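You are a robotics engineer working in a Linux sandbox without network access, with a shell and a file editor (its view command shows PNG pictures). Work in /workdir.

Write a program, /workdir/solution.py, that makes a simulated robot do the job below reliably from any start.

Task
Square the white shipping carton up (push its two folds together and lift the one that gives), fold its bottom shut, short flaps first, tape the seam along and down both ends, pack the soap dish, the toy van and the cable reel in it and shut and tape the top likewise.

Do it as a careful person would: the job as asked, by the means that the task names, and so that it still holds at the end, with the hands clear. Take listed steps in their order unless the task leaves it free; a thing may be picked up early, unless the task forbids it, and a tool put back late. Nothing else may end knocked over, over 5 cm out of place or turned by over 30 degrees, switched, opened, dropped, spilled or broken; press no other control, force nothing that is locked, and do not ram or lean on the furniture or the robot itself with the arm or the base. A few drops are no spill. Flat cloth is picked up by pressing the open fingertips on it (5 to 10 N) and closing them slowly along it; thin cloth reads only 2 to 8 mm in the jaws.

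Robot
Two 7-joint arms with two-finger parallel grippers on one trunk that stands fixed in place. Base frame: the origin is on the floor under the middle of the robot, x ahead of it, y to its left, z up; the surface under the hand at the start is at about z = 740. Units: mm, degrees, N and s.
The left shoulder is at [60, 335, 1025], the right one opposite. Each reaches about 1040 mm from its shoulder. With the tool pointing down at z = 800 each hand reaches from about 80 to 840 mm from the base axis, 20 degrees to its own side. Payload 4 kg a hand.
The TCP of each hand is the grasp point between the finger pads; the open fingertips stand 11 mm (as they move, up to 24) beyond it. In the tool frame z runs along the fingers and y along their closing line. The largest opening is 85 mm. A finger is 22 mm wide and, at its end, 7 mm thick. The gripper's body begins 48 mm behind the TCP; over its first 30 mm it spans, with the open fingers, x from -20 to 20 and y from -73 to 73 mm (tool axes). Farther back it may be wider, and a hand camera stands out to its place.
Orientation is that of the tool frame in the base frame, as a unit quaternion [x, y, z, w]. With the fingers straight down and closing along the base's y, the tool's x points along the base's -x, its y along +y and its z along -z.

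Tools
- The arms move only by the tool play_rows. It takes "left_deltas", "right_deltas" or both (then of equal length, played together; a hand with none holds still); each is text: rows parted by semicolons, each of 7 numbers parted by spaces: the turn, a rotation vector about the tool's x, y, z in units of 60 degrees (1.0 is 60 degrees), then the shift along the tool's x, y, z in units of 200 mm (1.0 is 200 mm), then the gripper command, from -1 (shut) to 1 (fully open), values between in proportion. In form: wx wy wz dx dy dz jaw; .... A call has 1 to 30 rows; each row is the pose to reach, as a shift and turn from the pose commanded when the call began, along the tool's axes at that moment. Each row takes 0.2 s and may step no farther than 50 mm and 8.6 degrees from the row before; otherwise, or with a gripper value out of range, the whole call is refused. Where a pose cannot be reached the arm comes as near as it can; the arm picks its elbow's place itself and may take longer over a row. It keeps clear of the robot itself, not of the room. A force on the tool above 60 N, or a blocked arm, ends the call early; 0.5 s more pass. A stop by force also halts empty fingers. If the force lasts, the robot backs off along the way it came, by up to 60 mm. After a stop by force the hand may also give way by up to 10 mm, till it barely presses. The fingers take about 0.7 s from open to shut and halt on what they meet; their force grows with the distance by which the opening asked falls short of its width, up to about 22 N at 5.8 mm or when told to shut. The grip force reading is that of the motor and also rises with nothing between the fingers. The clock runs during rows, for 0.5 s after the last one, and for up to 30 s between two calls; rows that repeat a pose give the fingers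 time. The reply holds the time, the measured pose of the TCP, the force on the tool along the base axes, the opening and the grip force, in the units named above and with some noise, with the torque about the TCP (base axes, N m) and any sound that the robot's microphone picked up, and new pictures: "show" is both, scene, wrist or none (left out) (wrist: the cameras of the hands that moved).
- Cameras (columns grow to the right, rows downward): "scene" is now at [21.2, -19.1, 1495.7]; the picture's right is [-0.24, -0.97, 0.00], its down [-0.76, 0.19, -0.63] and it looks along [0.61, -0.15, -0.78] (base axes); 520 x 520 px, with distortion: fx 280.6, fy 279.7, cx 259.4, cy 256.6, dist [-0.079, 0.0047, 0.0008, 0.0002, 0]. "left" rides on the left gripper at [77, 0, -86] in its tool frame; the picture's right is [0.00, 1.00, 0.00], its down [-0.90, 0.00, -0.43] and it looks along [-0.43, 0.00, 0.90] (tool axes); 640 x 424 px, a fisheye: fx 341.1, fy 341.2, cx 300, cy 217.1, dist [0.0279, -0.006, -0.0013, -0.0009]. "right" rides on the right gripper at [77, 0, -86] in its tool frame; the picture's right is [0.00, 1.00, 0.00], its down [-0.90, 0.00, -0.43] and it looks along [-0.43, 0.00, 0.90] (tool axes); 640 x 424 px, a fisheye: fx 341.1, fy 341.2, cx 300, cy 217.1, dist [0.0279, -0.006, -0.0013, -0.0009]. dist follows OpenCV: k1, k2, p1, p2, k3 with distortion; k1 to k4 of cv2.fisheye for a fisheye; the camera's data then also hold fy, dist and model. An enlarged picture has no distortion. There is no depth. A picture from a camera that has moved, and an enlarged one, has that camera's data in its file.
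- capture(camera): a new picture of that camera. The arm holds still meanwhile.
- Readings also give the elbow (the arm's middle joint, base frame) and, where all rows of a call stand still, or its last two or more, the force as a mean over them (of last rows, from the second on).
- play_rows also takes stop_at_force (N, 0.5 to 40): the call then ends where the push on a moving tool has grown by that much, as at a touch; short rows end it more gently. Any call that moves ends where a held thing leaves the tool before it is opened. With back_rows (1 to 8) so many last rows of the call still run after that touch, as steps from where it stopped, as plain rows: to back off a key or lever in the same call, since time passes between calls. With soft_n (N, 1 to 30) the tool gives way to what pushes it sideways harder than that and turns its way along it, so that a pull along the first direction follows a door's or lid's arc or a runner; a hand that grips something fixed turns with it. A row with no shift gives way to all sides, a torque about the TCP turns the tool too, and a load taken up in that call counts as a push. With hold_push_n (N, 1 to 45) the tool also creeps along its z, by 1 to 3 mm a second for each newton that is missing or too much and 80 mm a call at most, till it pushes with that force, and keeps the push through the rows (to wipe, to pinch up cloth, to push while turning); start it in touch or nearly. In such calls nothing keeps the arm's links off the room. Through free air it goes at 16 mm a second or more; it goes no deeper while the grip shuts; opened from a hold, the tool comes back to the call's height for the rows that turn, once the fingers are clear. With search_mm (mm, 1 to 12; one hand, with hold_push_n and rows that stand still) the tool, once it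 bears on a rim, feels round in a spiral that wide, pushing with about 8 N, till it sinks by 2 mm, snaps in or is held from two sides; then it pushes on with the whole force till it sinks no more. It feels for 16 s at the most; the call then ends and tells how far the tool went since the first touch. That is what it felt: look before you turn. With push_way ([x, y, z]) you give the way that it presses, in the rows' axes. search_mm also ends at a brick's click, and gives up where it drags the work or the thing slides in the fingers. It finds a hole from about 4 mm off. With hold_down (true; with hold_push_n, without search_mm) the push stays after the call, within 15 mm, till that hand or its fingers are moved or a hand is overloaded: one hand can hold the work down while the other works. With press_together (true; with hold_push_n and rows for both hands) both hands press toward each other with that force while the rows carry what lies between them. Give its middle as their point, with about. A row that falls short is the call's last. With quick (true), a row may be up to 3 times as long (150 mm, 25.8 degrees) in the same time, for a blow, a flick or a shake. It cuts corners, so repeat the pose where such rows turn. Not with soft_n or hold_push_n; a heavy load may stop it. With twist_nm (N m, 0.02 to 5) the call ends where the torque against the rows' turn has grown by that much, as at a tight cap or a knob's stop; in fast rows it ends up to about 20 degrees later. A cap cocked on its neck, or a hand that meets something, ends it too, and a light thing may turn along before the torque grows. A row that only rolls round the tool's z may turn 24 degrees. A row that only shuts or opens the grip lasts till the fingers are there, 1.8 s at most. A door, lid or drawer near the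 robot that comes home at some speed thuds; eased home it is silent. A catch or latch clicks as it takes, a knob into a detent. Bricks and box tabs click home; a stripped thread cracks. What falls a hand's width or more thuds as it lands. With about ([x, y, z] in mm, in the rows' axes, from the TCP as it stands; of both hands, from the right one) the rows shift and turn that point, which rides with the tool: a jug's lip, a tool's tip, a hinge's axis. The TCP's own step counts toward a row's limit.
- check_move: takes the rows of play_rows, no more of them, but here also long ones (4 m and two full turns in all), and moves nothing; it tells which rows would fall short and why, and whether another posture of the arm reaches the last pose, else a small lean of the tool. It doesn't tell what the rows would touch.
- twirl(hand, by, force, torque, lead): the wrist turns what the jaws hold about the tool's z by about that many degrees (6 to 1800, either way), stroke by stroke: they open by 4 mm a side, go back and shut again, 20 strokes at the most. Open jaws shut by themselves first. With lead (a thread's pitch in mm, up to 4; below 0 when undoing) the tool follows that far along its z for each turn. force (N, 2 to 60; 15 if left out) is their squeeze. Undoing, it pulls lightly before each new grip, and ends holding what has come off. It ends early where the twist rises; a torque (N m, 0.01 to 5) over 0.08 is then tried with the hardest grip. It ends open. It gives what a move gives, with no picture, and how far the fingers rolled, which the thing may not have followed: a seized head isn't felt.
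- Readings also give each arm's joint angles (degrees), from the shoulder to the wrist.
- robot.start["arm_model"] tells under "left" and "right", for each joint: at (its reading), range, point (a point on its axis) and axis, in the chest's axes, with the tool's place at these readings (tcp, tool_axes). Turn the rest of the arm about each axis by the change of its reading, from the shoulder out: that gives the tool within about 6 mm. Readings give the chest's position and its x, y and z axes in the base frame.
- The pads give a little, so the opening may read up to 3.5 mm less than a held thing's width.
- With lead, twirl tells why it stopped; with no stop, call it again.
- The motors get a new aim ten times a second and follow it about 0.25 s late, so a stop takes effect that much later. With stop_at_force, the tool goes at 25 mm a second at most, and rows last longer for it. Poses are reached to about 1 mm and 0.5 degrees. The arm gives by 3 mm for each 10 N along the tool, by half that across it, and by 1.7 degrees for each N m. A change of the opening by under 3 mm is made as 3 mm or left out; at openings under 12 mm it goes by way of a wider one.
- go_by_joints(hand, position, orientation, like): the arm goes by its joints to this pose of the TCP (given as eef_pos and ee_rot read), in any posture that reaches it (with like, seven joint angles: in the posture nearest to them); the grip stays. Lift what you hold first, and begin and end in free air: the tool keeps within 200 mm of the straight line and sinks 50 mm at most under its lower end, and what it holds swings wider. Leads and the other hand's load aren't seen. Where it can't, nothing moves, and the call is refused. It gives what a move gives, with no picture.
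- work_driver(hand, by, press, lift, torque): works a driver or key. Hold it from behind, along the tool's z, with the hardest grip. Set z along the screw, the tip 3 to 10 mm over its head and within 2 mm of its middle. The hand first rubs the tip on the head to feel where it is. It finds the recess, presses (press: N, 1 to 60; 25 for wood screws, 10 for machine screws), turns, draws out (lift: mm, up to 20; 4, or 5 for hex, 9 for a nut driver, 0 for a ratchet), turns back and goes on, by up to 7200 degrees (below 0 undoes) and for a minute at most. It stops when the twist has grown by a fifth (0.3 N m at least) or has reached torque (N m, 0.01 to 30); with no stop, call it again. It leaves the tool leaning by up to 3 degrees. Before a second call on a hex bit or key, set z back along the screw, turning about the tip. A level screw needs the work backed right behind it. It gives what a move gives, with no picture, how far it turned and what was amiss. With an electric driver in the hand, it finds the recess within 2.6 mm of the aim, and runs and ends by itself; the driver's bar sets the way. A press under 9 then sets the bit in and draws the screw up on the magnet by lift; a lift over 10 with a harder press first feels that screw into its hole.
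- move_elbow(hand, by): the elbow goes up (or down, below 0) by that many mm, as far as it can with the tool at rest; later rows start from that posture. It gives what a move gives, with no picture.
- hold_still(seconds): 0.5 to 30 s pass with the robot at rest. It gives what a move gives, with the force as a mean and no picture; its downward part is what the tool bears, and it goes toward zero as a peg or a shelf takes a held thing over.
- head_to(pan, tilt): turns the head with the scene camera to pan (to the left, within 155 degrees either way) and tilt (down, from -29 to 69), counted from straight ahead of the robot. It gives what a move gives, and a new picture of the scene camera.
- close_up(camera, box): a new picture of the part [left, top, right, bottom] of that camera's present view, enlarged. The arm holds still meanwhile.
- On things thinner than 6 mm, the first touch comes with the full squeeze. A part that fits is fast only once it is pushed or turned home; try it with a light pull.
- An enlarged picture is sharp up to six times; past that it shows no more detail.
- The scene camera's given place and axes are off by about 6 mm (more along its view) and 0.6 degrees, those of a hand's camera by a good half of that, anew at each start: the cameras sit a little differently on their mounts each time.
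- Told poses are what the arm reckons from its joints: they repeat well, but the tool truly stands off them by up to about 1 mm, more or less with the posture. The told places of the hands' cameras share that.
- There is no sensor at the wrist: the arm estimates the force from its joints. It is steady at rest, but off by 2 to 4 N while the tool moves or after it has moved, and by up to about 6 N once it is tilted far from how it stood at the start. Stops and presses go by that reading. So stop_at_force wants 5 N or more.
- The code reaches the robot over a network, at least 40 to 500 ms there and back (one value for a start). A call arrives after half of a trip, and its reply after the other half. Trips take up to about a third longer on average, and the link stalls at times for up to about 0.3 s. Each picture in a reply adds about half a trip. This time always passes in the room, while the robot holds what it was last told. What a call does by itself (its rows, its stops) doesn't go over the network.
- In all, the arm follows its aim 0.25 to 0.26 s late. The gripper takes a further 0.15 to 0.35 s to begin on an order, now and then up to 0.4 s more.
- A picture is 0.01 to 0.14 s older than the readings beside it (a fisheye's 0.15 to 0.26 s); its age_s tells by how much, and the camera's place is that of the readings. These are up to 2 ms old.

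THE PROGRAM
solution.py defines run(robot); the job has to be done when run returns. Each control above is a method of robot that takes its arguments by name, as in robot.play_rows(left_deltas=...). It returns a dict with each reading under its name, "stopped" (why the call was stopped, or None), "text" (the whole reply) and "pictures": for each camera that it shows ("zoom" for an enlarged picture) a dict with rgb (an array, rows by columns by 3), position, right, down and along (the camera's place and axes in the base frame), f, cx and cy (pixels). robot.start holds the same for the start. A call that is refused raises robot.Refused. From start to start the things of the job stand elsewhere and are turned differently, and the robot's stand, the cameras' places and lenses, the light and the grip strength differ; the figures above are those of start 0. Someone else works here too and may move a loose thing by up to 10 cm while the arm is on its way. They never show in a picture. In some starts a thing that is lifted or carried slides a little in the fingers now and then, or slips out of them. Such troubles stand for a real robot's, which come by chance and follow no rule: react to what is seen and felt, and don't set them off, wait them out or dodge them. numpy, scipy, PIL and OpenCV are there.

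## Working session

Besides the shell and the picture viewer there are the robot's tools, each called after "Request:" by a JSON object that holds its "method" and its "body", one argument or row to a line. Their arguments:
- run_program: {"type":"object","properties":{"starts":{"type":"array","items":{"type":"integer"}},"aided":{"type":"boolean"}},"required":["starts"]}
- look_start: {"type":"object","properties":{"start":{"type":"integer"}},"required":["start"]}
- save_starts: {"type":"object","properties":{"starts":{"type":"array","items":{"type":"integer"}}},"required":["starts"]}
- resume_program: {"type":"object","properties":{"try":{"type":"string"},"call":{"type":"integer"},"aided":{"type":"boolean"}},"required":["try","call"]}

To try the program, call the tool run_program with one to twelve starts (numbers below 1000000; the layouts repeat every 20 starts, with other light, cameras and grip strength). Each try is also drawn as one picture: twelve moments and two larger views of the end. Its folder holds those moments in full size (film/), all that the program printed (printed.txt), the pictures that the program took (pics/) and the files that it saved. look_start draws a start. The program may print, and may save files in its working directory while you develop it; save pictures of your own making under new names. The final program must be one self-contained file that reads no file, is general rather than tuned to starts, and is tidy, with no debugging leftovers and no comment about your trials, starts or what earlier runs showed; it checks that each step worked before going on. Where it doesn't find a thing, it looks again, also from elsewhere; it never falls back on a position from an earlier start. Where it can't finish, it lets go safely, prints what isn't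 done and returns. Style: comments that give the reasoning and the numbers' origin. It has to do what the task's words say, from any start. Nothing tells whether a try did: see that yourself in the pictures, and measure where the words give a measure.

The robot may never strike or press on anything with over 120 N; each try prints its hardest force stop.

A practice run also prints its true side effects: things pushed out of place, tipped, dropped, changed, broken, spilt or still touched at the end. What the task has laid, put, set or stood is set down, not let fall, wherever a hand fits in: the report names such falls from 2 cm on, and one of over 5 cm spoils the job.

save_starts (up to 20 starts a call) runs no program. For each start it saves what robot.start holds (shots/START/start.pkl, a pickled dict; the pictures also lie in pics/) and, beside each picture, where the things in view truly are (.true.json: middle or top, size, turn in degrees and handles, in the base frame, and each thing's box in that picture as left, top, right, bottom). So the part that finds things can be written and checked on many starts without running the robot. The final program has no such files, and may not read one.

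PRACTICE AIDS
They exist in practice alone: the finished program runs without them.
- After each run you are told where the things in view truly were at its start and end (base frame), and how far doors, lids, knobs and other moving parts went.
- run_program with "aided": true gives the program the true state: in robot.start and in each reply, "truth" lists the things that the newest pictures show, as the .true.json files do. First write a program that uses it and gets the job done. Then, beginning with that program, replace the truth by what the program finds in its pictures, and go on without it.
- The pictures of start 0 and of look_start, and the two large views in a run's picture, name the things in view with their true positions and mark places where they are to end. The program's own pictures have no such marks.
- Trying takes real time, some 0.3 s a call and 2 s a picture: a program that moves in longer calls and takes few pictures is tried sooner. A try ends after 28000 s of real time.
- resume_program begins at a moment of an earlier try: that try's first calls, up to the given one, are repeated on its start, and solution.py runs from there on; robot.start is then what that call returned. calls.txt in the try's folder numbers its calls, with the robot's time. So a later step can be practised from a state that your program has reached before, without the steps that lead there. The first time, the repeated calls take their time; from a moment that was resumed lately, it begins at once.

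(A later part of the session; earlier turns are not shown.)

```bash
cd /workdir; cat src/c_vision.py src/d_motion.py
```

```text
# ---------------------------------------------------------------- vision
# Every thing is found the same way: the outline that its shape would have in a picture
# is slid over a map of the thing's colour, coarsely at first, then edge by edge.

def ramp(value, low, high):
    return np.clip((value - low) / (high - low), 0, 1)


class View:
    """A picture, its camera, and maps of how well each pixel matches each colour."""

    def __init__(self, picture):
        self.camera = picture
        self.eye = np.asarray(picture["position"], float)
        self.axes = np.array([picture[k] for k in ("right", "down", "along")], float)
        rgb = cv2.GaussianBlur(np.asarray(picture["rgb"], np.float32), (0, 0), 0.7)
        red, green, blue = np.log(rgb + 8).transpose(2, 0, 1)
        # Log ratios don't change with shading. The wooden table, the warmest of the
        # large surfaces, serves as the reference for each camera's cast and gain.
        rg, gb, light = red - green, green - blue, rgb.max(axis=2)
        warmth = gb + rg / 2
        wood = light > 0.55 * np.percentile(light, 90)
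        likely = wood & (gb > 0.1) & (gb < 0.65) & (rg > -0.05) & (rg < 0.35)
        wood = likely if likely.sum() > 500 else wood
        wood = wood & (abs(warmth - np.percentile(warmth[wood], 75)) < 0.08)
        rg, gb = rg - np.median(rg[wood]), gb - np.median(gb[wood])
        warmth, light = gb + rg / 2, light / np.median(light[wood])
        # Each colour's limits lie about midway between it and its nearest neighbour.
        self.maps = {
            "wood": (abs(warmth) < 0.17) & (light > 0.4),
            "white": ramp(-warmth, 0.08, 0.23) * ramp(light, 0.4, 0.55) * ramp(rg, -0.45, -0.3),
            "blue": ramp(-rg - gb, 0.55, 0.85) * ramp(-gb, 0.36, 0.46),
            "teal": ramp(-rg, 0.35, 0.65) * ramp(abs(gb + 0.27), 0.24, 0.15),
            "red": ramp(rg, 0.4, 0.75) * ramp(gb, 0.2, 0.05),
            "yellow": ramp(gb, 0.12, 0.4) * ramp(rg, 0.2, 0.1) * ramp(rg, -0.35, -0.22),
            "brown": ramp(warmth, 0.03, 0.17),
        }

    def pixels(self, points):
        """Where points show in the picture, by OpenCV's two lens models."""
        camera, k = self.camera, self.camera["dist"]
        x, y, z = np.moveaxis((points - self.eye) @ self.axes.T, -1, 0)
        if camera.get("model") == "fisheye":
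            radius = np.hypot(x, y) + 1e-9
            t = np.arctan2(radius, z)
            t2 = t * t
            scale = t * (1 + t2 * (k[0] + t2 * (k[1] + t2 * (k[2] + t2 * k[3])))) / radius
            a, b = x * scale, y * scale
        else:
            a, b = x / np.maximum(z, 1), y / np.maximum(z, 1)
            r2 = np.minimum(a * a + b * b, 3)
            gain = 1 + r2 * (k[0] + r2 * (k[1] + r2 * k[4]))
            a, b = (a * gain + 2 * k[2] * a * b + k[3] * (r2 + 2 * a * a),
                    b * gain + k[2] * (r2 + 2 * b * b) + 2 * k[3] * a * b)
        return camera["cx"] + camera["f"] * a, camera["cy"] + camera["fy"] * b

    def sample(self, colour, points):
        """The colour's map at a 2-D array of points; NaN outside the picture."""
        columns, rows = self.pixels(points)
        return cv2.remap(self.maps[colour].astype(np.float32), columns.astype(np.float32),
                         rows.astype(np.float32), cv2.INTER_LINEAR, borderValue=np.nan)


def outline(view, solids, spacing):
    """Points on the outline of some convex solids, as the view sees them.

    Returns the points, their outward directions, and the weights that make the points
    out of the solids' corners (so that they can follow a change of the shape).
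    """
    corners = np.vstack(solids)
    sight = tool_axes(corners.mean(axis=0) - view.eye, view.axes[0])

    def flatten(points):
        seen = (points - view.eye) @ sight
        return (1000 * seen[:, :2] / np.maximum(seen[:, 2:], 1)).astype(np.float32)

    flat, first, hulls, weights, edges = flatten(corners), 0, [], [], []
    for solid in solids:
        ring = first + cv2.convexHull(flat[first:first + len(solid)], returnPoints=False)[:, 0]
        first += len(solid)
        hulls.append(flat[ring])
        for i, j in zip(ring, np.roll(ring, -1)):
            count = max(1, round(np.linalg.norm(corners[j] - corners[i]) / spacing))
            for t in (np.arange(count) + 0.5) / count:
                weights.append(np.zeros(len(corners)))
                weights[-1][[i, j]] = 1 - t, t
                edges.append(corners[j] - corners[i])
    weights = np.array(weights)
    points = weights @ corners
    outward = unit(np.cross(edges, points - view.eye))
    free = np.array([all(cv2.pointPolygonTest(hull, tuple(map(float, p)), False) < 0
                         for hull in hulls) for p in flatten(points + 5 * outward)])
    return points[free], outward[free], weights[free]


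def search(views, thing, guess, reach):
    """The place within reach of a guess at which the outline best parts the thing's
    colour from its surroundings. Probes 7 mm to either side bridge the 10 mm grid."""
    steps = np.arange(-reach, reach + 1, 10.0)
    shifts = np.array([(x, y, 0) for x in steps for y in steps])
    best, found = -1, guess
    for place in thing.variants(guess):
        score = np.zeros(len(shifts))
        for view in views:
            points, outward, _ = outline(view, thing.solids(place), thing.spacing)
            inner, outer = (view.sample(thing.colour, shifts[:, None] + points + side * outward)
                            for side in (-7, 7))
            score += np.nan_to_num(inner - outer).mean(axis=1)
        if score.max() > best:
            best, found = score.max(), place
            found[:2] += shifts[score.argmax(), :2]
    return found


def refine(views, thing, place):
    """Least-squares fit of the outline to the edges next to it.

    Returns the place, and the share of the outline in view that lies on an edge.
    """
    place = np.array(place, float)
    for window in (14, 10, 7, 7):
        offsets = np.arange(-window - 2, window + 3.0)
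        corners = np.vstack(thing.solids(place))
        moves = [np.vstack(thing.solids(place + d)) - corners for d in np.eye(len(place))]
        slopes, errors, in_view = [], [], 0
        for view in views:
            points, outward, weights = outline(view, thing.solids(place), thing.spacing / 2)
            profile = view.sample(thing.colour,
                                  points[:, None] + offsets[:, None] * outward[:, None])
            seen = ~np.isnan(profile).any(axis=1)
            fall = np.nan_to_num(profile[:, :-4] - profile[:, 4:])
            peak = np.maximum(fall - 0.8 * fall.max(axis=1, keepdims=True), 0) + 1e-9
            edge = seen & (fall.max(axis=1) > 0.35)
            errors.append((peak @ offsets[2:-2] / peak.sum(axis=1))[edge])
            slopes.append(np.stack([(weights @ m * outward).sum(axis=1) for m in moves], 1)[edge])
            in_view += seen.sum()
        slopes, errors = np.vstack(slopes), np.concatenate(errors)
        change = np.zeros(len(place))
        for _ in range(5):      # stray edges lose their weight; what no edge shows stays put
            trusted = slopes.T / (1 + ((errors - slopes @ change) / 4) ** 2)
            change = np.linalg.solve(trusted @ slopes + 0.3 * np.eye(len(place)), trusted @ errors)
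        place += change
    return place, (abs(errors - slopes @ change) < 5).sum() / max(in_view, 20)


def fit(views, thing, guess, reach):
    return refine(views, thing, search(views, thing, guess, reach))


def locate(views, thing, guess, reach):
    """The thing's place within reach of a guess, or None if the views don't show it."""
    place, share = fit(views, thing, guess, reach)
    return place if share > thing.enough else None


# ---------------------------------------------------------------- motion

Pose = namedtuple("Pose", "position axes opening")      # of a hand's TCP

SHOULDER = {"left": vec(60, 335, 1025), "right": vec(60, -335, 1025)}
HIGH = TABLE + 310      # here the fingers clear the open carton (243) and the leaflet (265)
PAD = 11                # half a finger's width
ROW_TIME, ROW_TURN, ROWS = 0.2, 8.3, 30     # the limits of play_rows, less a margin
# The elbow up and outward, away from the other arm. The two arms' joints read alike.
USUAL_JOINTS = (-38, 8, -32, 92, 4, 84, 0)


def fingertip(opening):
    """How far the fingertips stand beyond the TCP. They swing on links of 57 mm."""
    return np.sqrt(57 ** 2 - max(opening / 2 - 6.3, 0) ** 2) - 33


def tips_at(point, axes, opening=0, edge=0):
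    """The pose with the fingertips at a point: their middle, or with edge = +1 or -1
    their edge on the camera's side or on the other."""
    return Pose(point - axes @ vec(edge * PAD, 0, fingertip(opening)), axes, opening)


def leaning(toward, tilt, camera):
    """Tool axes: fingers down, the wrist leaning one way, the camera on a given side."""
    c, s = cos_sin(tilt)
    return tool_axes(-Z * c - toward * s, camera)


def moved(pose, by):
    return pose._replace(position=pose.position + by)


def all_moved(poses, by):
    return {hand: moved(pose, by) for hand, pose in poses.items()}


def camera_side(hand, point, wanted):
    """The heading next to the wanted one that a hand's camera can take at a point.
    The last joint meets its stops where the camera faces the arm's own shoulder."""
    off = wrap(wanted - heading_of(SHOULDER[hand] - point))
    return wanted + np.copysign(max(0, 35 - abs(off)), off)


def between(start, end, speed, roll=0):
    """A function from 0..1 to the poses on the way, and the rows that the way needs.
    Of the two ways to roll the hand about its fingers it takes the one nearer to roll."""
    _, _, z, w = Rotation.from_matrix(start.axes.T @ end.axes).as_quat()
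    roll += wrap(np.degrees(2 * np.arctan2(z, w)) - roll)
    swing = turn_of(start.axes.T @ end.axes @ turn_by(-roll * Z))
    shift = end.position - start.position
    rows = max(np.linalg.norm(shift) / (speed * ROW_TIME),
               np.hypot(np.linalg.norm(swing), roll) / ROW_TURN)

    def pose_at(t):
        axes = start.axes @ turn_by(t * swing) @ turn_by(t * roll * Z)
        return Pose(start.position + t * shift, axes, end.opening)

    return pose_at, max(1, int(np.ceil(rows - 1e-3)))


class Hands:
    """Moves the hands from pose to pose, and keeps the robot's latest readings."""

    def __init__(self, robot):
        self.robot, self.readings = robot, dict(robot.start)
        self.aim = {hand: self.pose(hand) for hand in HANDS}    # as last commanded
        self.laden = set()      # the hands that hold something in their jaws
        self.heard = ""         # all sounds so far

    def call(self, control, **arguments):
        try:
            reply = getattr(self.robot, control)(**arguments)
        except self.robot.Refused as refusal:
            raise Trouble(f"{control} was refused: {refusal}") from refusal
        self.readings.update(reply)
        self.heard += "".join(re.findall(r"heard:(.*)", reply["text"]))
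        return reply

    def read(self, hand, name):
        return np.array(self.readings[f"{hand}_{name}"], float)

    def pose(self, hand):
        axes = Rotation.from_quat(self.read(hand, "ee_rot")).as_matrix()
        return Pose(self.read(hand, "eef_pos"), axes, float(self.read(hand, "grip_width")))

    def held_back(self, hand):
        """How far the hand stands off its aim. The arm is a spring of about 1.6 N/mm."""
        return self.read(hand, "eef_pos") - self.aim[hand].position

    def resync(self, hand):
        self.aim[hand] = self.pose(hand)._replace(opening=self.aim[hand].opening)

    def wait(self, seconds):
        self.call("hold_still", seconds=seconds)

    def look(self, *cameras):
        self.wait(0.5)      # a picture is up to 0.26 s older than its camera's place
        return [View(self.call("capture", camera=name)["pictures"][name]) for name in cameras]

    def rows_through(self, stations):
        used = [hand for hand in HANDS if any(hand in s for s in stations if isinstance(s, dict))]
        rows, speed = [{hand: self.aim[hand] for hand in used}], 200
        for station in stations:
            if isinstance(station, dict):
                ways = {hand: between(pose, station.get(hand, pose), speed)
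                        for hand, pose in rows[-1].items()}
                count = max(needed for _, needed in ways.values())
                rows += [{hand: pose_at((k + 1) / count) for hand, (pose_at, _) in ways.items()}
                         for k in range(count)]
            else:
                speed = station
        return rows[1:]

    def deltas(self, hand, rows):
        start = self.aim[hand]
        return ";".join(" ".join(f"{value:.5f}" for value in (
            *turn_of(start.axes.T @ row[hand].axes) / 60,
            *(row[hand].position - start.position) @ start.axes / 200,
            np.clip(row[hand].opening / 42.5 - 1, -1, 1))) for row in rows)

    def go(self, *stations, **options):
        """Moves through stations, each a dict of poses by hand. A number among them sets
        the speed in mm/s from there on. Returns whether stop_at_force ended the move."""
        rows = self.rows_through(stations)
        while rows:
            batch = rows[:ROWS]
            deltas = {f"{hand}_deltas": self.deltas(hand, batch) for hand in batch[0]}
            reply = self.call("play_rows", **deltas, **options)
            self.aim.update(batch[-1])
            stop = reply["stopped"] or "".join(re.findall(r".*out of reach.*", reply["text"]))
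            if not stop:
                rows = rows[ROWS:]
                continue
            for hand in HANDS:      # a stop makes the measured poses the commanded ones
                self.resync(hand)
            if "as much as was asked" in stop:
                return True
            if "left the tool" not in stop:
                raise (OutOfReach if "out of reach" in stop else Trouble)(stop)
            if any(f"{hand} hand" in stop for hand in self.laden):
                raise Trouble(stop)
            # Half-open fingers that stop pressing on card are taken for a lost grip.
            rows = self.rows_through(rows[int(re.search(r"row (\d+)", stop)[1]) - 1:])
        return False

    def grip(self, hand, opening):
        """Opens or shuts a hand, and returns the opening that it came to."""
        self.go({hand: self.aim[hand]._replace(opening=opening)})
        self.wait(0.5)
        return self.pose(hand).opening

    def swing_to(self, hand, pose, joints):
        """Goes by the joints, in the posture next to the given one."""
        self.call("go_by_joints", hand=hand, position=pose.position.tolist(), like=list(joints),
                  orientation=Rotation.from_matrix(pose.axes).as_quat().tolist())
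        self.aim[hand] = pose._replace(opening=self.aim[hand].opening)

    def roll_needed(self, hand, goal):
        """The roll to a pose that doesn't take the camera past the last joint's stops."""
        def rolled(pose, elbow):
            x, y, _ = (elbow - pose.position) @ pose.axes
            return -heading_of((x, y)) % 360

        usual_elbow = SHOULDER[hand] * vec(2.5, 1.15, 1.3)      # above it, a little out
        return rolled(goal, usual_elbow) - rolled(self.aim[hand], self.read(hand, "elbow"))

    def travel(self, goals, height=HIGH):
        """Takes the hands up to a safe height, across, and down to their goals."""
        def lifted(pose, more=0):
            return moved(pose, Z * max(0, height + more - pose.position[2]))

        if all(np.linalg.norm(goal.position - self.aim[hand].position) < 30
               for hand, goal in goals.items()):
            height = TABLE
        up = {hand: lifted(self.aim[hand]) for hand in goals}
        ways = {hand: between(up[hand], lifted(goal), 235, self.roll_needed(hand, goal))
                for hand, goal in goals.items()}
        count = max(needed for _, needed in ways.values())
        across = [{hand: pose_at((k + 1) / count) for hand, (pose_at, _) in ways.items()}
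                  for k in range(count)]
        try:
            self.go(240, up, *across, goals)
        except OutOfReach:      # a joint has met its stop; by the joints a hand may sink 50 mm
            for hand, goal in goals.items():
                joints = self.read(hand, "joint angles").tolist()
                self.swing_to(hand, lifted(self.aim[hand], 50), joints)
                self.swing_to(hand, lifted(goal, 50), USUAL_JOINTS)
            self.go(240, goals)
        # After a stop the robot's own aim isn't quite known. In free air it shows.
        for hand in goals:
            askew = np.linalg.norm(turn_of(self.pose(hand).axes.T @ self.aim[hand].axes))
            if np.linalg.norm(self.held_back(hand)) > 2.5 or askew > 1.5:
                self.wait(0.5)
                self.resync(hand)
                self.go({hand: goals[hand]})

    def park(self, *hands):
        """Out of the head camera's way and of each other's, and in the usual posture."""
        spots = {"left": vec(400, 430, HIGH + 50), "right": vec(400, -330, HIGH + 50)}
        goals = {hand: Pose(spots[hand], tool_axes(-Z, X), self.aim[hand].opening)
                 for hand in hands}
        self.travel(goals)
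        for hand in hands:
            if abs(self.read(hand, "joint angles") - USUAL_JOINTS)[:3].max() > 30:
                self.swing_to(hand, goals[hand], USUAL_JOINTS)

    def retreat(self):
        """Draws both hands back along their fingers, which frees them from any contact."""
        self.go(60, {hand: moved(pose, -40 * pose.axes[:, 2]) for hand, pose in self.aim.items()})
```

```bash
cd /workdir; cat src/e_scene.py src/f_carton.py
```

```text
# ---------------------------------------------------------------- keeping track of things

class Scene:
    """Finds things, and checks before each grasp that they are still where they were."""

    def __init__(self, hands):
        self.hands = hands
        self.views = []         # from the hands, at the last approach

    def overview(self, pan=5):
        self.hands.park(*(hand for hand in HANDS if hand not in self.hands.laden))
        self.hands.call("head_to", pan=pan, tilt=58)
        return self.hands.look("scene")

    def find(self, thing, guess, reach=280):
        """Looks with the head: ahead, to either side, and then together with the hands."""
        for pan in (5, 30, -25):
            place = locate(self.overview(pan), thing, guess, reach)
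            if place is not None:
                return place
        hand = "left" if guess[1] > 0 else "right"
        if hand not in self.hands.laden:
            above = vec(np.clip(guess[0], 380, 560), guess[1], TABLE + 380)
            self.hands.travel({hand: Pose(above, tool_axes(-Z, X), 85)})
            place = locate(self.hands.look(hand), thing, guess, reach)
        if place is None:
            raise Trouble(f"the {thing.name} is not to be seen")
        return place

    def approach(self, thing, place, stance):
        """Brings hands to stance(place), and returns the place that their cameras show.
        If the thing has been moved meanwhile, the hands follow it."""
        for _ in range(5):
            poses = stance(place)
            self.hands.travel(poses)
            self.views = self.hands.look(*poses)
            seen = locate(self.views, thing, place, 120)
            if seen is not None and np.linalg.norm(seen[:2] - place[:2]) < 25:
                return seen
            place = self.find(thing, place, 150) if seen is None else seen
        raise Trouble(f"the {thing.name} does not stay in one place")


def clutter(view, flat_place, points):
    """Which points of the table are taken by anything but the flat carton."""
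    origin, along, across = table_frame(flat_place)
    on_carton = ((abs((points - origin) @ along + SIDE) < END + SIDE + 12)
                 & (abs((points - origin) @ across) < OPEN + 12))
    return ~on_carton & ~(view.sample("wood", points) > 0.5)


def free_spot(view, flat_place, wanted, xs, ys, room):
    """Of the spots at xs and ys, the one next to the wanted one that has bare table
    round it. Room is (to the front, to the back, to either side)."""
    spots = block(xs, ys, (TABLE,))
    patch = block(range(-room[0], room[1] + 1, 10), range(-room[2], room[2] + 1, 10), (0,))
    taken = clutter(view, flat_place, spots[:, None] + patch).mean(axis=1)
    return spots[np.argmin(3000 * taken + np.linalg.norm(spots[:, :2] - wanted, axis=1)), :2]


# ---------------------------------------------------------------- the carton

class Carton:
    """Squares, moves, turns and folds the carton, and knows its shape and its place."""

    def __init__(self, hands, scene):
        self.hands, self.scene = hands, scene
        self.shape, self.place = Tube(), None
        self.berth = None       # where it is to stand for the present step

    def frame(self, place=None):
        """The centre, the way to the left hand's end, and the way to the near long wall."""
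        origin, along, across = table_frame(self.place if place is None else place)
        return origin + Z * self.shape.centre, along, across

    def is_at(self, place, mm, degrees):
        off = self.place[:3] - place[:3]
        return np.linalg.norm(off[:2]) < mm and abs(off[2]) < degrees

    def approach(self, stance):
        """A place that the hands have set is truer than a picture, unless that is far off.
        Away from its berth there may be no room to work on the carton."""
        seen = self.scene.approach(self.shape, self.place, stance)
        if not self.is_at(seen, 7, 4):
            self.place = seen
        if self.berth is not None and not self.is_at(self.berth, 25, 8):
            raise Trouble("the carton has been moved")

    # ------------------------------------------------------------ squaring

    def fold_poses(self, place, offset, angle, squeeze, left_tilt=9, slide=0, floor=(0, 0)):
        """Shut fingers with a pad's corner in the groove of each fold.

        The groove is 3.3 mm above the table. The left fold stays there while the right
        one swings about the far edge of the lower wall. The squeeze is the overtravel of
        each hand along the diagonal; slide moves the whole carton to the right.
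        """
        origin, along, across = table_frame(place)
        origin = origin + across * offset - along * slide
        c, s = cos_sin(angle)
        left = origin + along * 100 + Z * 3.3
        right = origin - along * (100 + 140 * c) + Z * (3.3 + 140 * s)
        # A leaning pad stands on its outer corner, which lifts the inner one.
        lift = max(0, 2 * PAD * cos_sin(left_tilt)[1] - 3)
        return {"left": tips_at(left - along * squeeze + Z * (lift + floor[0]),
                                leaning(along, left_tilt, along), edge=-1),
                "right": tips_at(right + unit(left - right) * squeeze + Z * floor[1],
                                 leaning(-along, 20, -along), edge=-1)}

    def feel_table(self, poses):
        """How much higher than in these poses each hand finds the table."""
        hands = self.hands
        hands.go(all_moved(poses, 14 * Z))
        hands.go(all_moved(poses, -12 * Z), stop_at_force=6)
        hands.go(15, all_moved({hand: hands.aim[hand] for hand in HANDS}, -4 * Z))
        floor = [hands.pose(hand).position[2] - poses[hand].position[2] + 0.3 for hand in HANDS]
        if abs(floor[0] - floor[1]) > 3.5 or min(hands.held_back(hand)[2] for hand in HANDS) < 1:
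            raise Trouble("the fingers did not come down on bare table")
        return floor

    def open_up(self, offset):
        """Pushes the folds together and lifts the right one till the walls are upright."""
        hands = self.hands
        self.place = self.scene.approach(self.shape, self.place, lambda place: all_moved(
            self.fold_poses(place, offset, max(place[3], 2), -14), 130 * Z))
        flat = self.place[3] < 12
        start = 2 if flat else min(self.place[3], 85)

        def at(*arguments):
            return self.fold_poses(self.place, offset, *arguments, floor=floor)

        floor = (0, 0)
        if flat:
            floor = self.feel_table(at(2, -14))
        hands.go(100, at(start, -14), 25, at(start, 0))
        # 20 mm of overtravel is about 30 N, which the first degrees need. Later 3 N do.
        for angles in ((2, 4, 8, 14, 22, 30), range(35, 91, 5)):
            hands.go(18 if angles[0] < 30 else 40, *(
                at(angle, np.interp(angle, (2, 8, 14, 22, 30, 35), (20, 21, 14, 8, 5, 3)),
                   np.interp(angle, (30, 90), (9, 21)), np.interp(angle, (30, 90), (0, 70)))
                for angle in angles if angle >= start or angle == angles[-1] > start))
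        # With 3 mm of overtravel downward the right hand holds the walls up alone.
        upright = at(90, 2, 21, 70)
        hands.go(10, {"left": upright["left"], "right": moved(upright["right"], -3 * Z)})
        _, along, _ = self.frame()
        self.place = vec(*(self.place[:2] - 70 * along[:2]), self.place[2], 90)
        clear = moved(upright["left"], 25 * along + 8 * Z)
        hands.go({"left": clear}, {"left": moved(clear, 20 * along + 170 * Z)},
                 {"left": self.on_back_wall(90, 30)}, 100, {"left": self.on_back_wall(90, 4)},
                 12, {"left": self.on_back_wall(90, -7)},
                 75, {"right": moved(upright["right"], 60 * unit(140 * Z - 200 * along))})

    def on_back_wall(self, angle, gap):
        """Half-open left fingers on the upper wall, 25 mm from the fold that was lifted."""
        origin, along, _ = table_frame(self.place)
        c, s = cos_sin(angle)
        point = origin - along * (55 + 140 * c) + Z * (6.5 + 140 * s + gap)
        return tips_at(point, leaning(along, 15, along), 50, edge=1)

    def overfold(self, start, end, dwell):
        """Drags the upper wall on to an angle, lets the creases creep, and eases it back."""
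        def at(angle, gaps):
            return {"left": self.on_back_wall(angle, np.interp(angle, (100, 125), gaps))}

        self.hands.go(40, *(at(angle, (-7, -3)) for angle in np.linspace(start, end, 12)))
        self.hands.wait(dwell)
        self.hands.go(40, *(at(angle, (2, -1)) for angle in np.linspace(end, 90, 10)),
                      150, {"left": self.on_back_wall(90, 60)})

    def square(self, offset):
        """The creases spring back by 50 degrees. Held at their limit of 135 for some
        seconds, they come to rest at 90."""
        for dwell in (10, 20, 30, None):
            self.place = self.scene.find(self.shape, self.place, 180)
            angle = self.place[3]
            if 85 < angle < 100:
                self.shape, self.place = Lying(OPEN), self.place[:3]
                return
            if dwell and angle < 65:
                self.open_up(offset)
                self.overfold(90, 135, dwell)
            elif dwell and angle < 90:
                self.hands.travel({"left": self.on_back_wall(angle, 25)})
                self.hands.go(25, {"left": self.on_back_wall(angle, -7)})
                self.overfold(angle, 135, dwell)
        raise Trouble(f"the walls stand at {angle:.0f} degrees")

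    # ------------------------------------------------------------ moving and turning

    def pinch_poses(self, place, gap):
        """Shut fingertips on the two end walls, above the centre of gravity."""
        centre, along, _ = self.frame(place)
        return {hand: tips_at(centre + side * along * (END + CARD + gap) + 25 * Z,
                              leaning(side * along, 18, along), edge=-side)
                for hand, side in zip(HANDS, (1, -1))}

    def squeeze(self, poses_at, gap):
        """Closes both hands on the end walls, and checks that the carton is between them."""
        self.hands.go(120, poses_at(12), 25, poses_at(gap))
        left, right = (self.hands.held_back(hand) for hand in HANDS)
        if not 3 < (left - right) @ self.frame()[1] < 22:
            raise Trouble("the hands did not meet the carton's end walls")

    def bring_to(self, berth):
        """Lifts the carton just off the table between two fingertips, and sets it there."""
        if self.berth is berth:
            return
        at, self.berth = self.pinch_poses, None
        self.approach(lambda place: all_moved(at(place, 25), 130 * Z))
        if not self.is_at(berth, 12, 4):
            self.hands.go(at(self.place, 20))
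            self.squeeze(lambda gap: at(self.place, gap), -5)       # about 8 N
            way = [all_moved(at(place, -5), 12 * Z) for place in np.linspace(self.place, berth, 9)]
            self.hands.go(30, way[0], 70, *way[1:], 25, all_moved(way[-1], -13 * Z),
                          40, at(berth, 12), 200, all_moved(at(berth, 25), 60 * Z))
            self.place = berth
        self.berth = berth

    def clamp_poses(self, place, height, roll, gap):
        """Half-open fingers on the end walls, leaning out by 50 degrees, and rolled about
        the carton's length. Their two tips make the carton follow the roll."""
        origin, along, _ = table_frame(place)
        up = turn_by(roll * along) @ Z
        point = origin + Z * height + up * 28       # keeps the hands off the table
        return {hand: tips_at(point + side * along * (END + CARD + gap),
                              tool_axes(-side * along - 0.84 * up, up), 40, edge=1)
                for hand, side in zip(HANDS, (1, -1))}

    def roll_over(self, before, after, rolls):
        """Turns the carton about its length, from one height of its centre to another."""
        def at(height, roll, gap):
            return self.clamp_poses(self.place, height, roll, gap)

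        self.hands.go(at(before + 30, 10, 30), at(before + 30, rolls[0], 30),
                      at(before, rolls[0], 25))
        self.squeeze(lambda gap: at(before, rolls[0], gap), -6)         # about 9 N
        # The carton's corners swing on a circle; the centre stays so high that they clear.
        steps = np.linspace(0, 90, 13)
        way = [at(before * cos_sin(a)[0] + after * cos_sin(a)[1] + 10, roll, -6)
               for a, roll in zip(steps, np.linspace(*rolls, len(steps)))]
        self.hands.go(40, way[0], 100, *way[1:], 25, at(after - 3, rolls[1], -6),
                      40, at(after, rolls[1], 25), 200, at(after + 60, 10, 45))

    def quarter_turn(self, after, away):
        """Turns the carton's upper side away from the robot or toward it, and looks from
        the ends whether it has come to its new shape. The wrists reach from a roll of
        -38 degrees (toward the robot) to +52."""
        def stance(place, shape):
            return all_moved(self.clamp_poses(place, shape.centre, 0, 40), 110 * Z)

        def likeness(shape):
            """Part of the wrong shape fits too, but only some centimetres aside."""
            place, share = fit(views, shape, self.place, 80)
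            return share - np.linalg.norm(place[:2] - self.place[:2]) / 100

        before = self.shape
        self.approach(lambda place: stance(place, before))
        try:
            self.roll_over(before.centre, after.centre, (-38, 52) if away else (52, -38))
        except Trouble:
            self.hands.retreat()
        self.hands.travel(stance(self.place, after), TABLE)
        views = self.hands.look(*HANDS)
        self.shape = max((before, after), key=likeness)
        if self.shape is before:
            raise Trouble("the carton did not turn")

    # ------------------------------------------------------------ flaps

    def flap_poses(self, place, short, angle, gap=0):
        """A shut fingertip on the outer face of each short or long flap. The two push
        against each other, so the light carton stays where it is."""
        centre, along, across = self.frame(place)
        if short:       # upright toward the end, to dip into the carton
            way, half, hinge, tilt = along, END, SHORT_HINGE, np.interp(angle, (60, 120), (15, 0))
        else:           # leaning toward the end, when the fingertips come close together
            way, half, hinge, tilt = across, SIDE, LONG_HINGE, np.interp(angle, (0, 60), (10, 25))
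        c, s = cos_sin(angle)
        poses = {}
        for hand, out in zip(HANDS, (way, -way)):
            point, normal = centre + out * (half - 49 * s) + Z * (hinge + 49 * c), out * c + Z * s
            camera = camera_side(hand, centre + out * half, heading_of(out))
            axes = leaning(out, tilt, heading(camera))
            stand_off = CARD + gap + abs(normal @ axes[:, :2]) @ (PAD, 7)
            poses[hand] = tips_at(point + normal * stand_off, axes)
        return poses

    def push_on_flaps(self):
        return max(np.linalg.norm(self.hands.read(hand, "force")) for hand in HANDS)

    def fold_short_flaps(self, dwell=10):
        """They spring back by 55 degrees, and have to rest flat for the long ones to
        pass over them. So they are folded far into the carton, and held there."""
        def at(angle, gap=0):
            return self.flap_poses(self.place, True, angle, gap)

        self.approach(lambda place: all_moved(self.flap_poses(place, True, 0, 30), 90 * Z))
        self.hands.go(at(0, 25), 100, *(at(angle) for angle in np.linspace(0, 152, 20)))
        self.hands.wait(dwell)
        self.hands.go(100, *(at(angle) for angle in np.linspace(152, 80, 9)), 200, at(80, 60))
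        self.shape = Box(self.shape.centre, 90, self.shape.long)

    def fold_long_flaps(self):
        """Folds them flat for a while. They rise to about 50 degrees again, which is low
        enough for one hand to press both down."""
        def at(angle, gap=0, place=None):
            return self.flap_poses(self.place if place is None else place, False, angle, gap)

        self.approach(lambda place: all_moved(at(0, 70, place), 90 * Z))
        # From outside and below the tips, so that flaps which lean outward are caught too.
        self.hands.go(all_moved(at(0, 70), -22 * Z), 120, all_moved(at(0, 5), -15 * Z),
                      *(at(angle) for angle in (0, 7, 14, 21)))
        for angle in (26, 32):
            self.hands.go(60, at(angle))
            if self.push_on_flaps() > 18:       # free flaps take 7 N
                self.hands.go(at(0, 25))
                return False
        self.hands.go(100, *(at(angle) for angle in np.linspace(37.5, 90, 8)), 10, at(90, -4))
        flat = all(1.5 < self.hands.held_back(hand)[2] < 7.5 for hand in HANDS)
        self.hands.wait(10)
        self.hands.go(100, *(at(angle) for angle in np.linspace(90, 37.5, 8)), 200, at(37.5, 40))
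        self.shape = Box(self.shape.centre, 90, 50)
        if not flat:
            raise Trouble("the long flaps did not both lie flat")
        return True

    def shut_long_flaps(self):
        """Where they run against the short flaps' edges, those are folded in once more."""
        for dwell in (20, 30):
            if self.fold_long_flaps():
                return
            self.fold_short_flaps(dwell)
        if not self.fold_long_flaps():
            raise Trouble("the long flaps do not pass over the short ones")

    def spread_long_flaps(self):
        """Bends them outward, because the hand with its camera is wider than the carton.
        Both cameras face the robot, away from what stands behind."""
        def at(angle, gap=0, place=None):
            centre, _, across = self.frame(place)
            c, s = cos_sin(angle)
            poses = {}
            for hand, out, tilt in zip(HANDS, (-across, across), (15 * c, 25)):
                camera = camera_side(hand, centre + out * SIDE, heading_of(across))
                axes, normal = leaning(out, tilt, heading(camera)), Z * s - out * c
                reach = np.interp(angle, (0, 40), (57, 40))     # away from the flap's tip
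                point = centre + out * (SIDE + reach * s) + Z * (LONG_HINGE + reach * c)
                stand_off = CARD + gap + abs(normal @ axes[:, :2]) @ (PAD, 7)
                poses[hand] = tips_at(point + normal * stand_off, axes)
            return poses

        self.approach(lambda place: all_moved(at(0, 0, place), 110 * Z))
        self.hands.go(all_moved(at(0, 12), 30 * Z), 80, at(0, 12),
                      *(at(angle) for angle in np.linspace(0, 80, 11)))
        self.hands.wait(2)
        self.hands.go(100, *(at(angle) for angle in np.linspace(80, 30, 7)),
                      200, all_moved(at(30), 70 * Z))
        self.shape = Box(self.shape.centre, 0, -40)
        self.hands.park("left")
```

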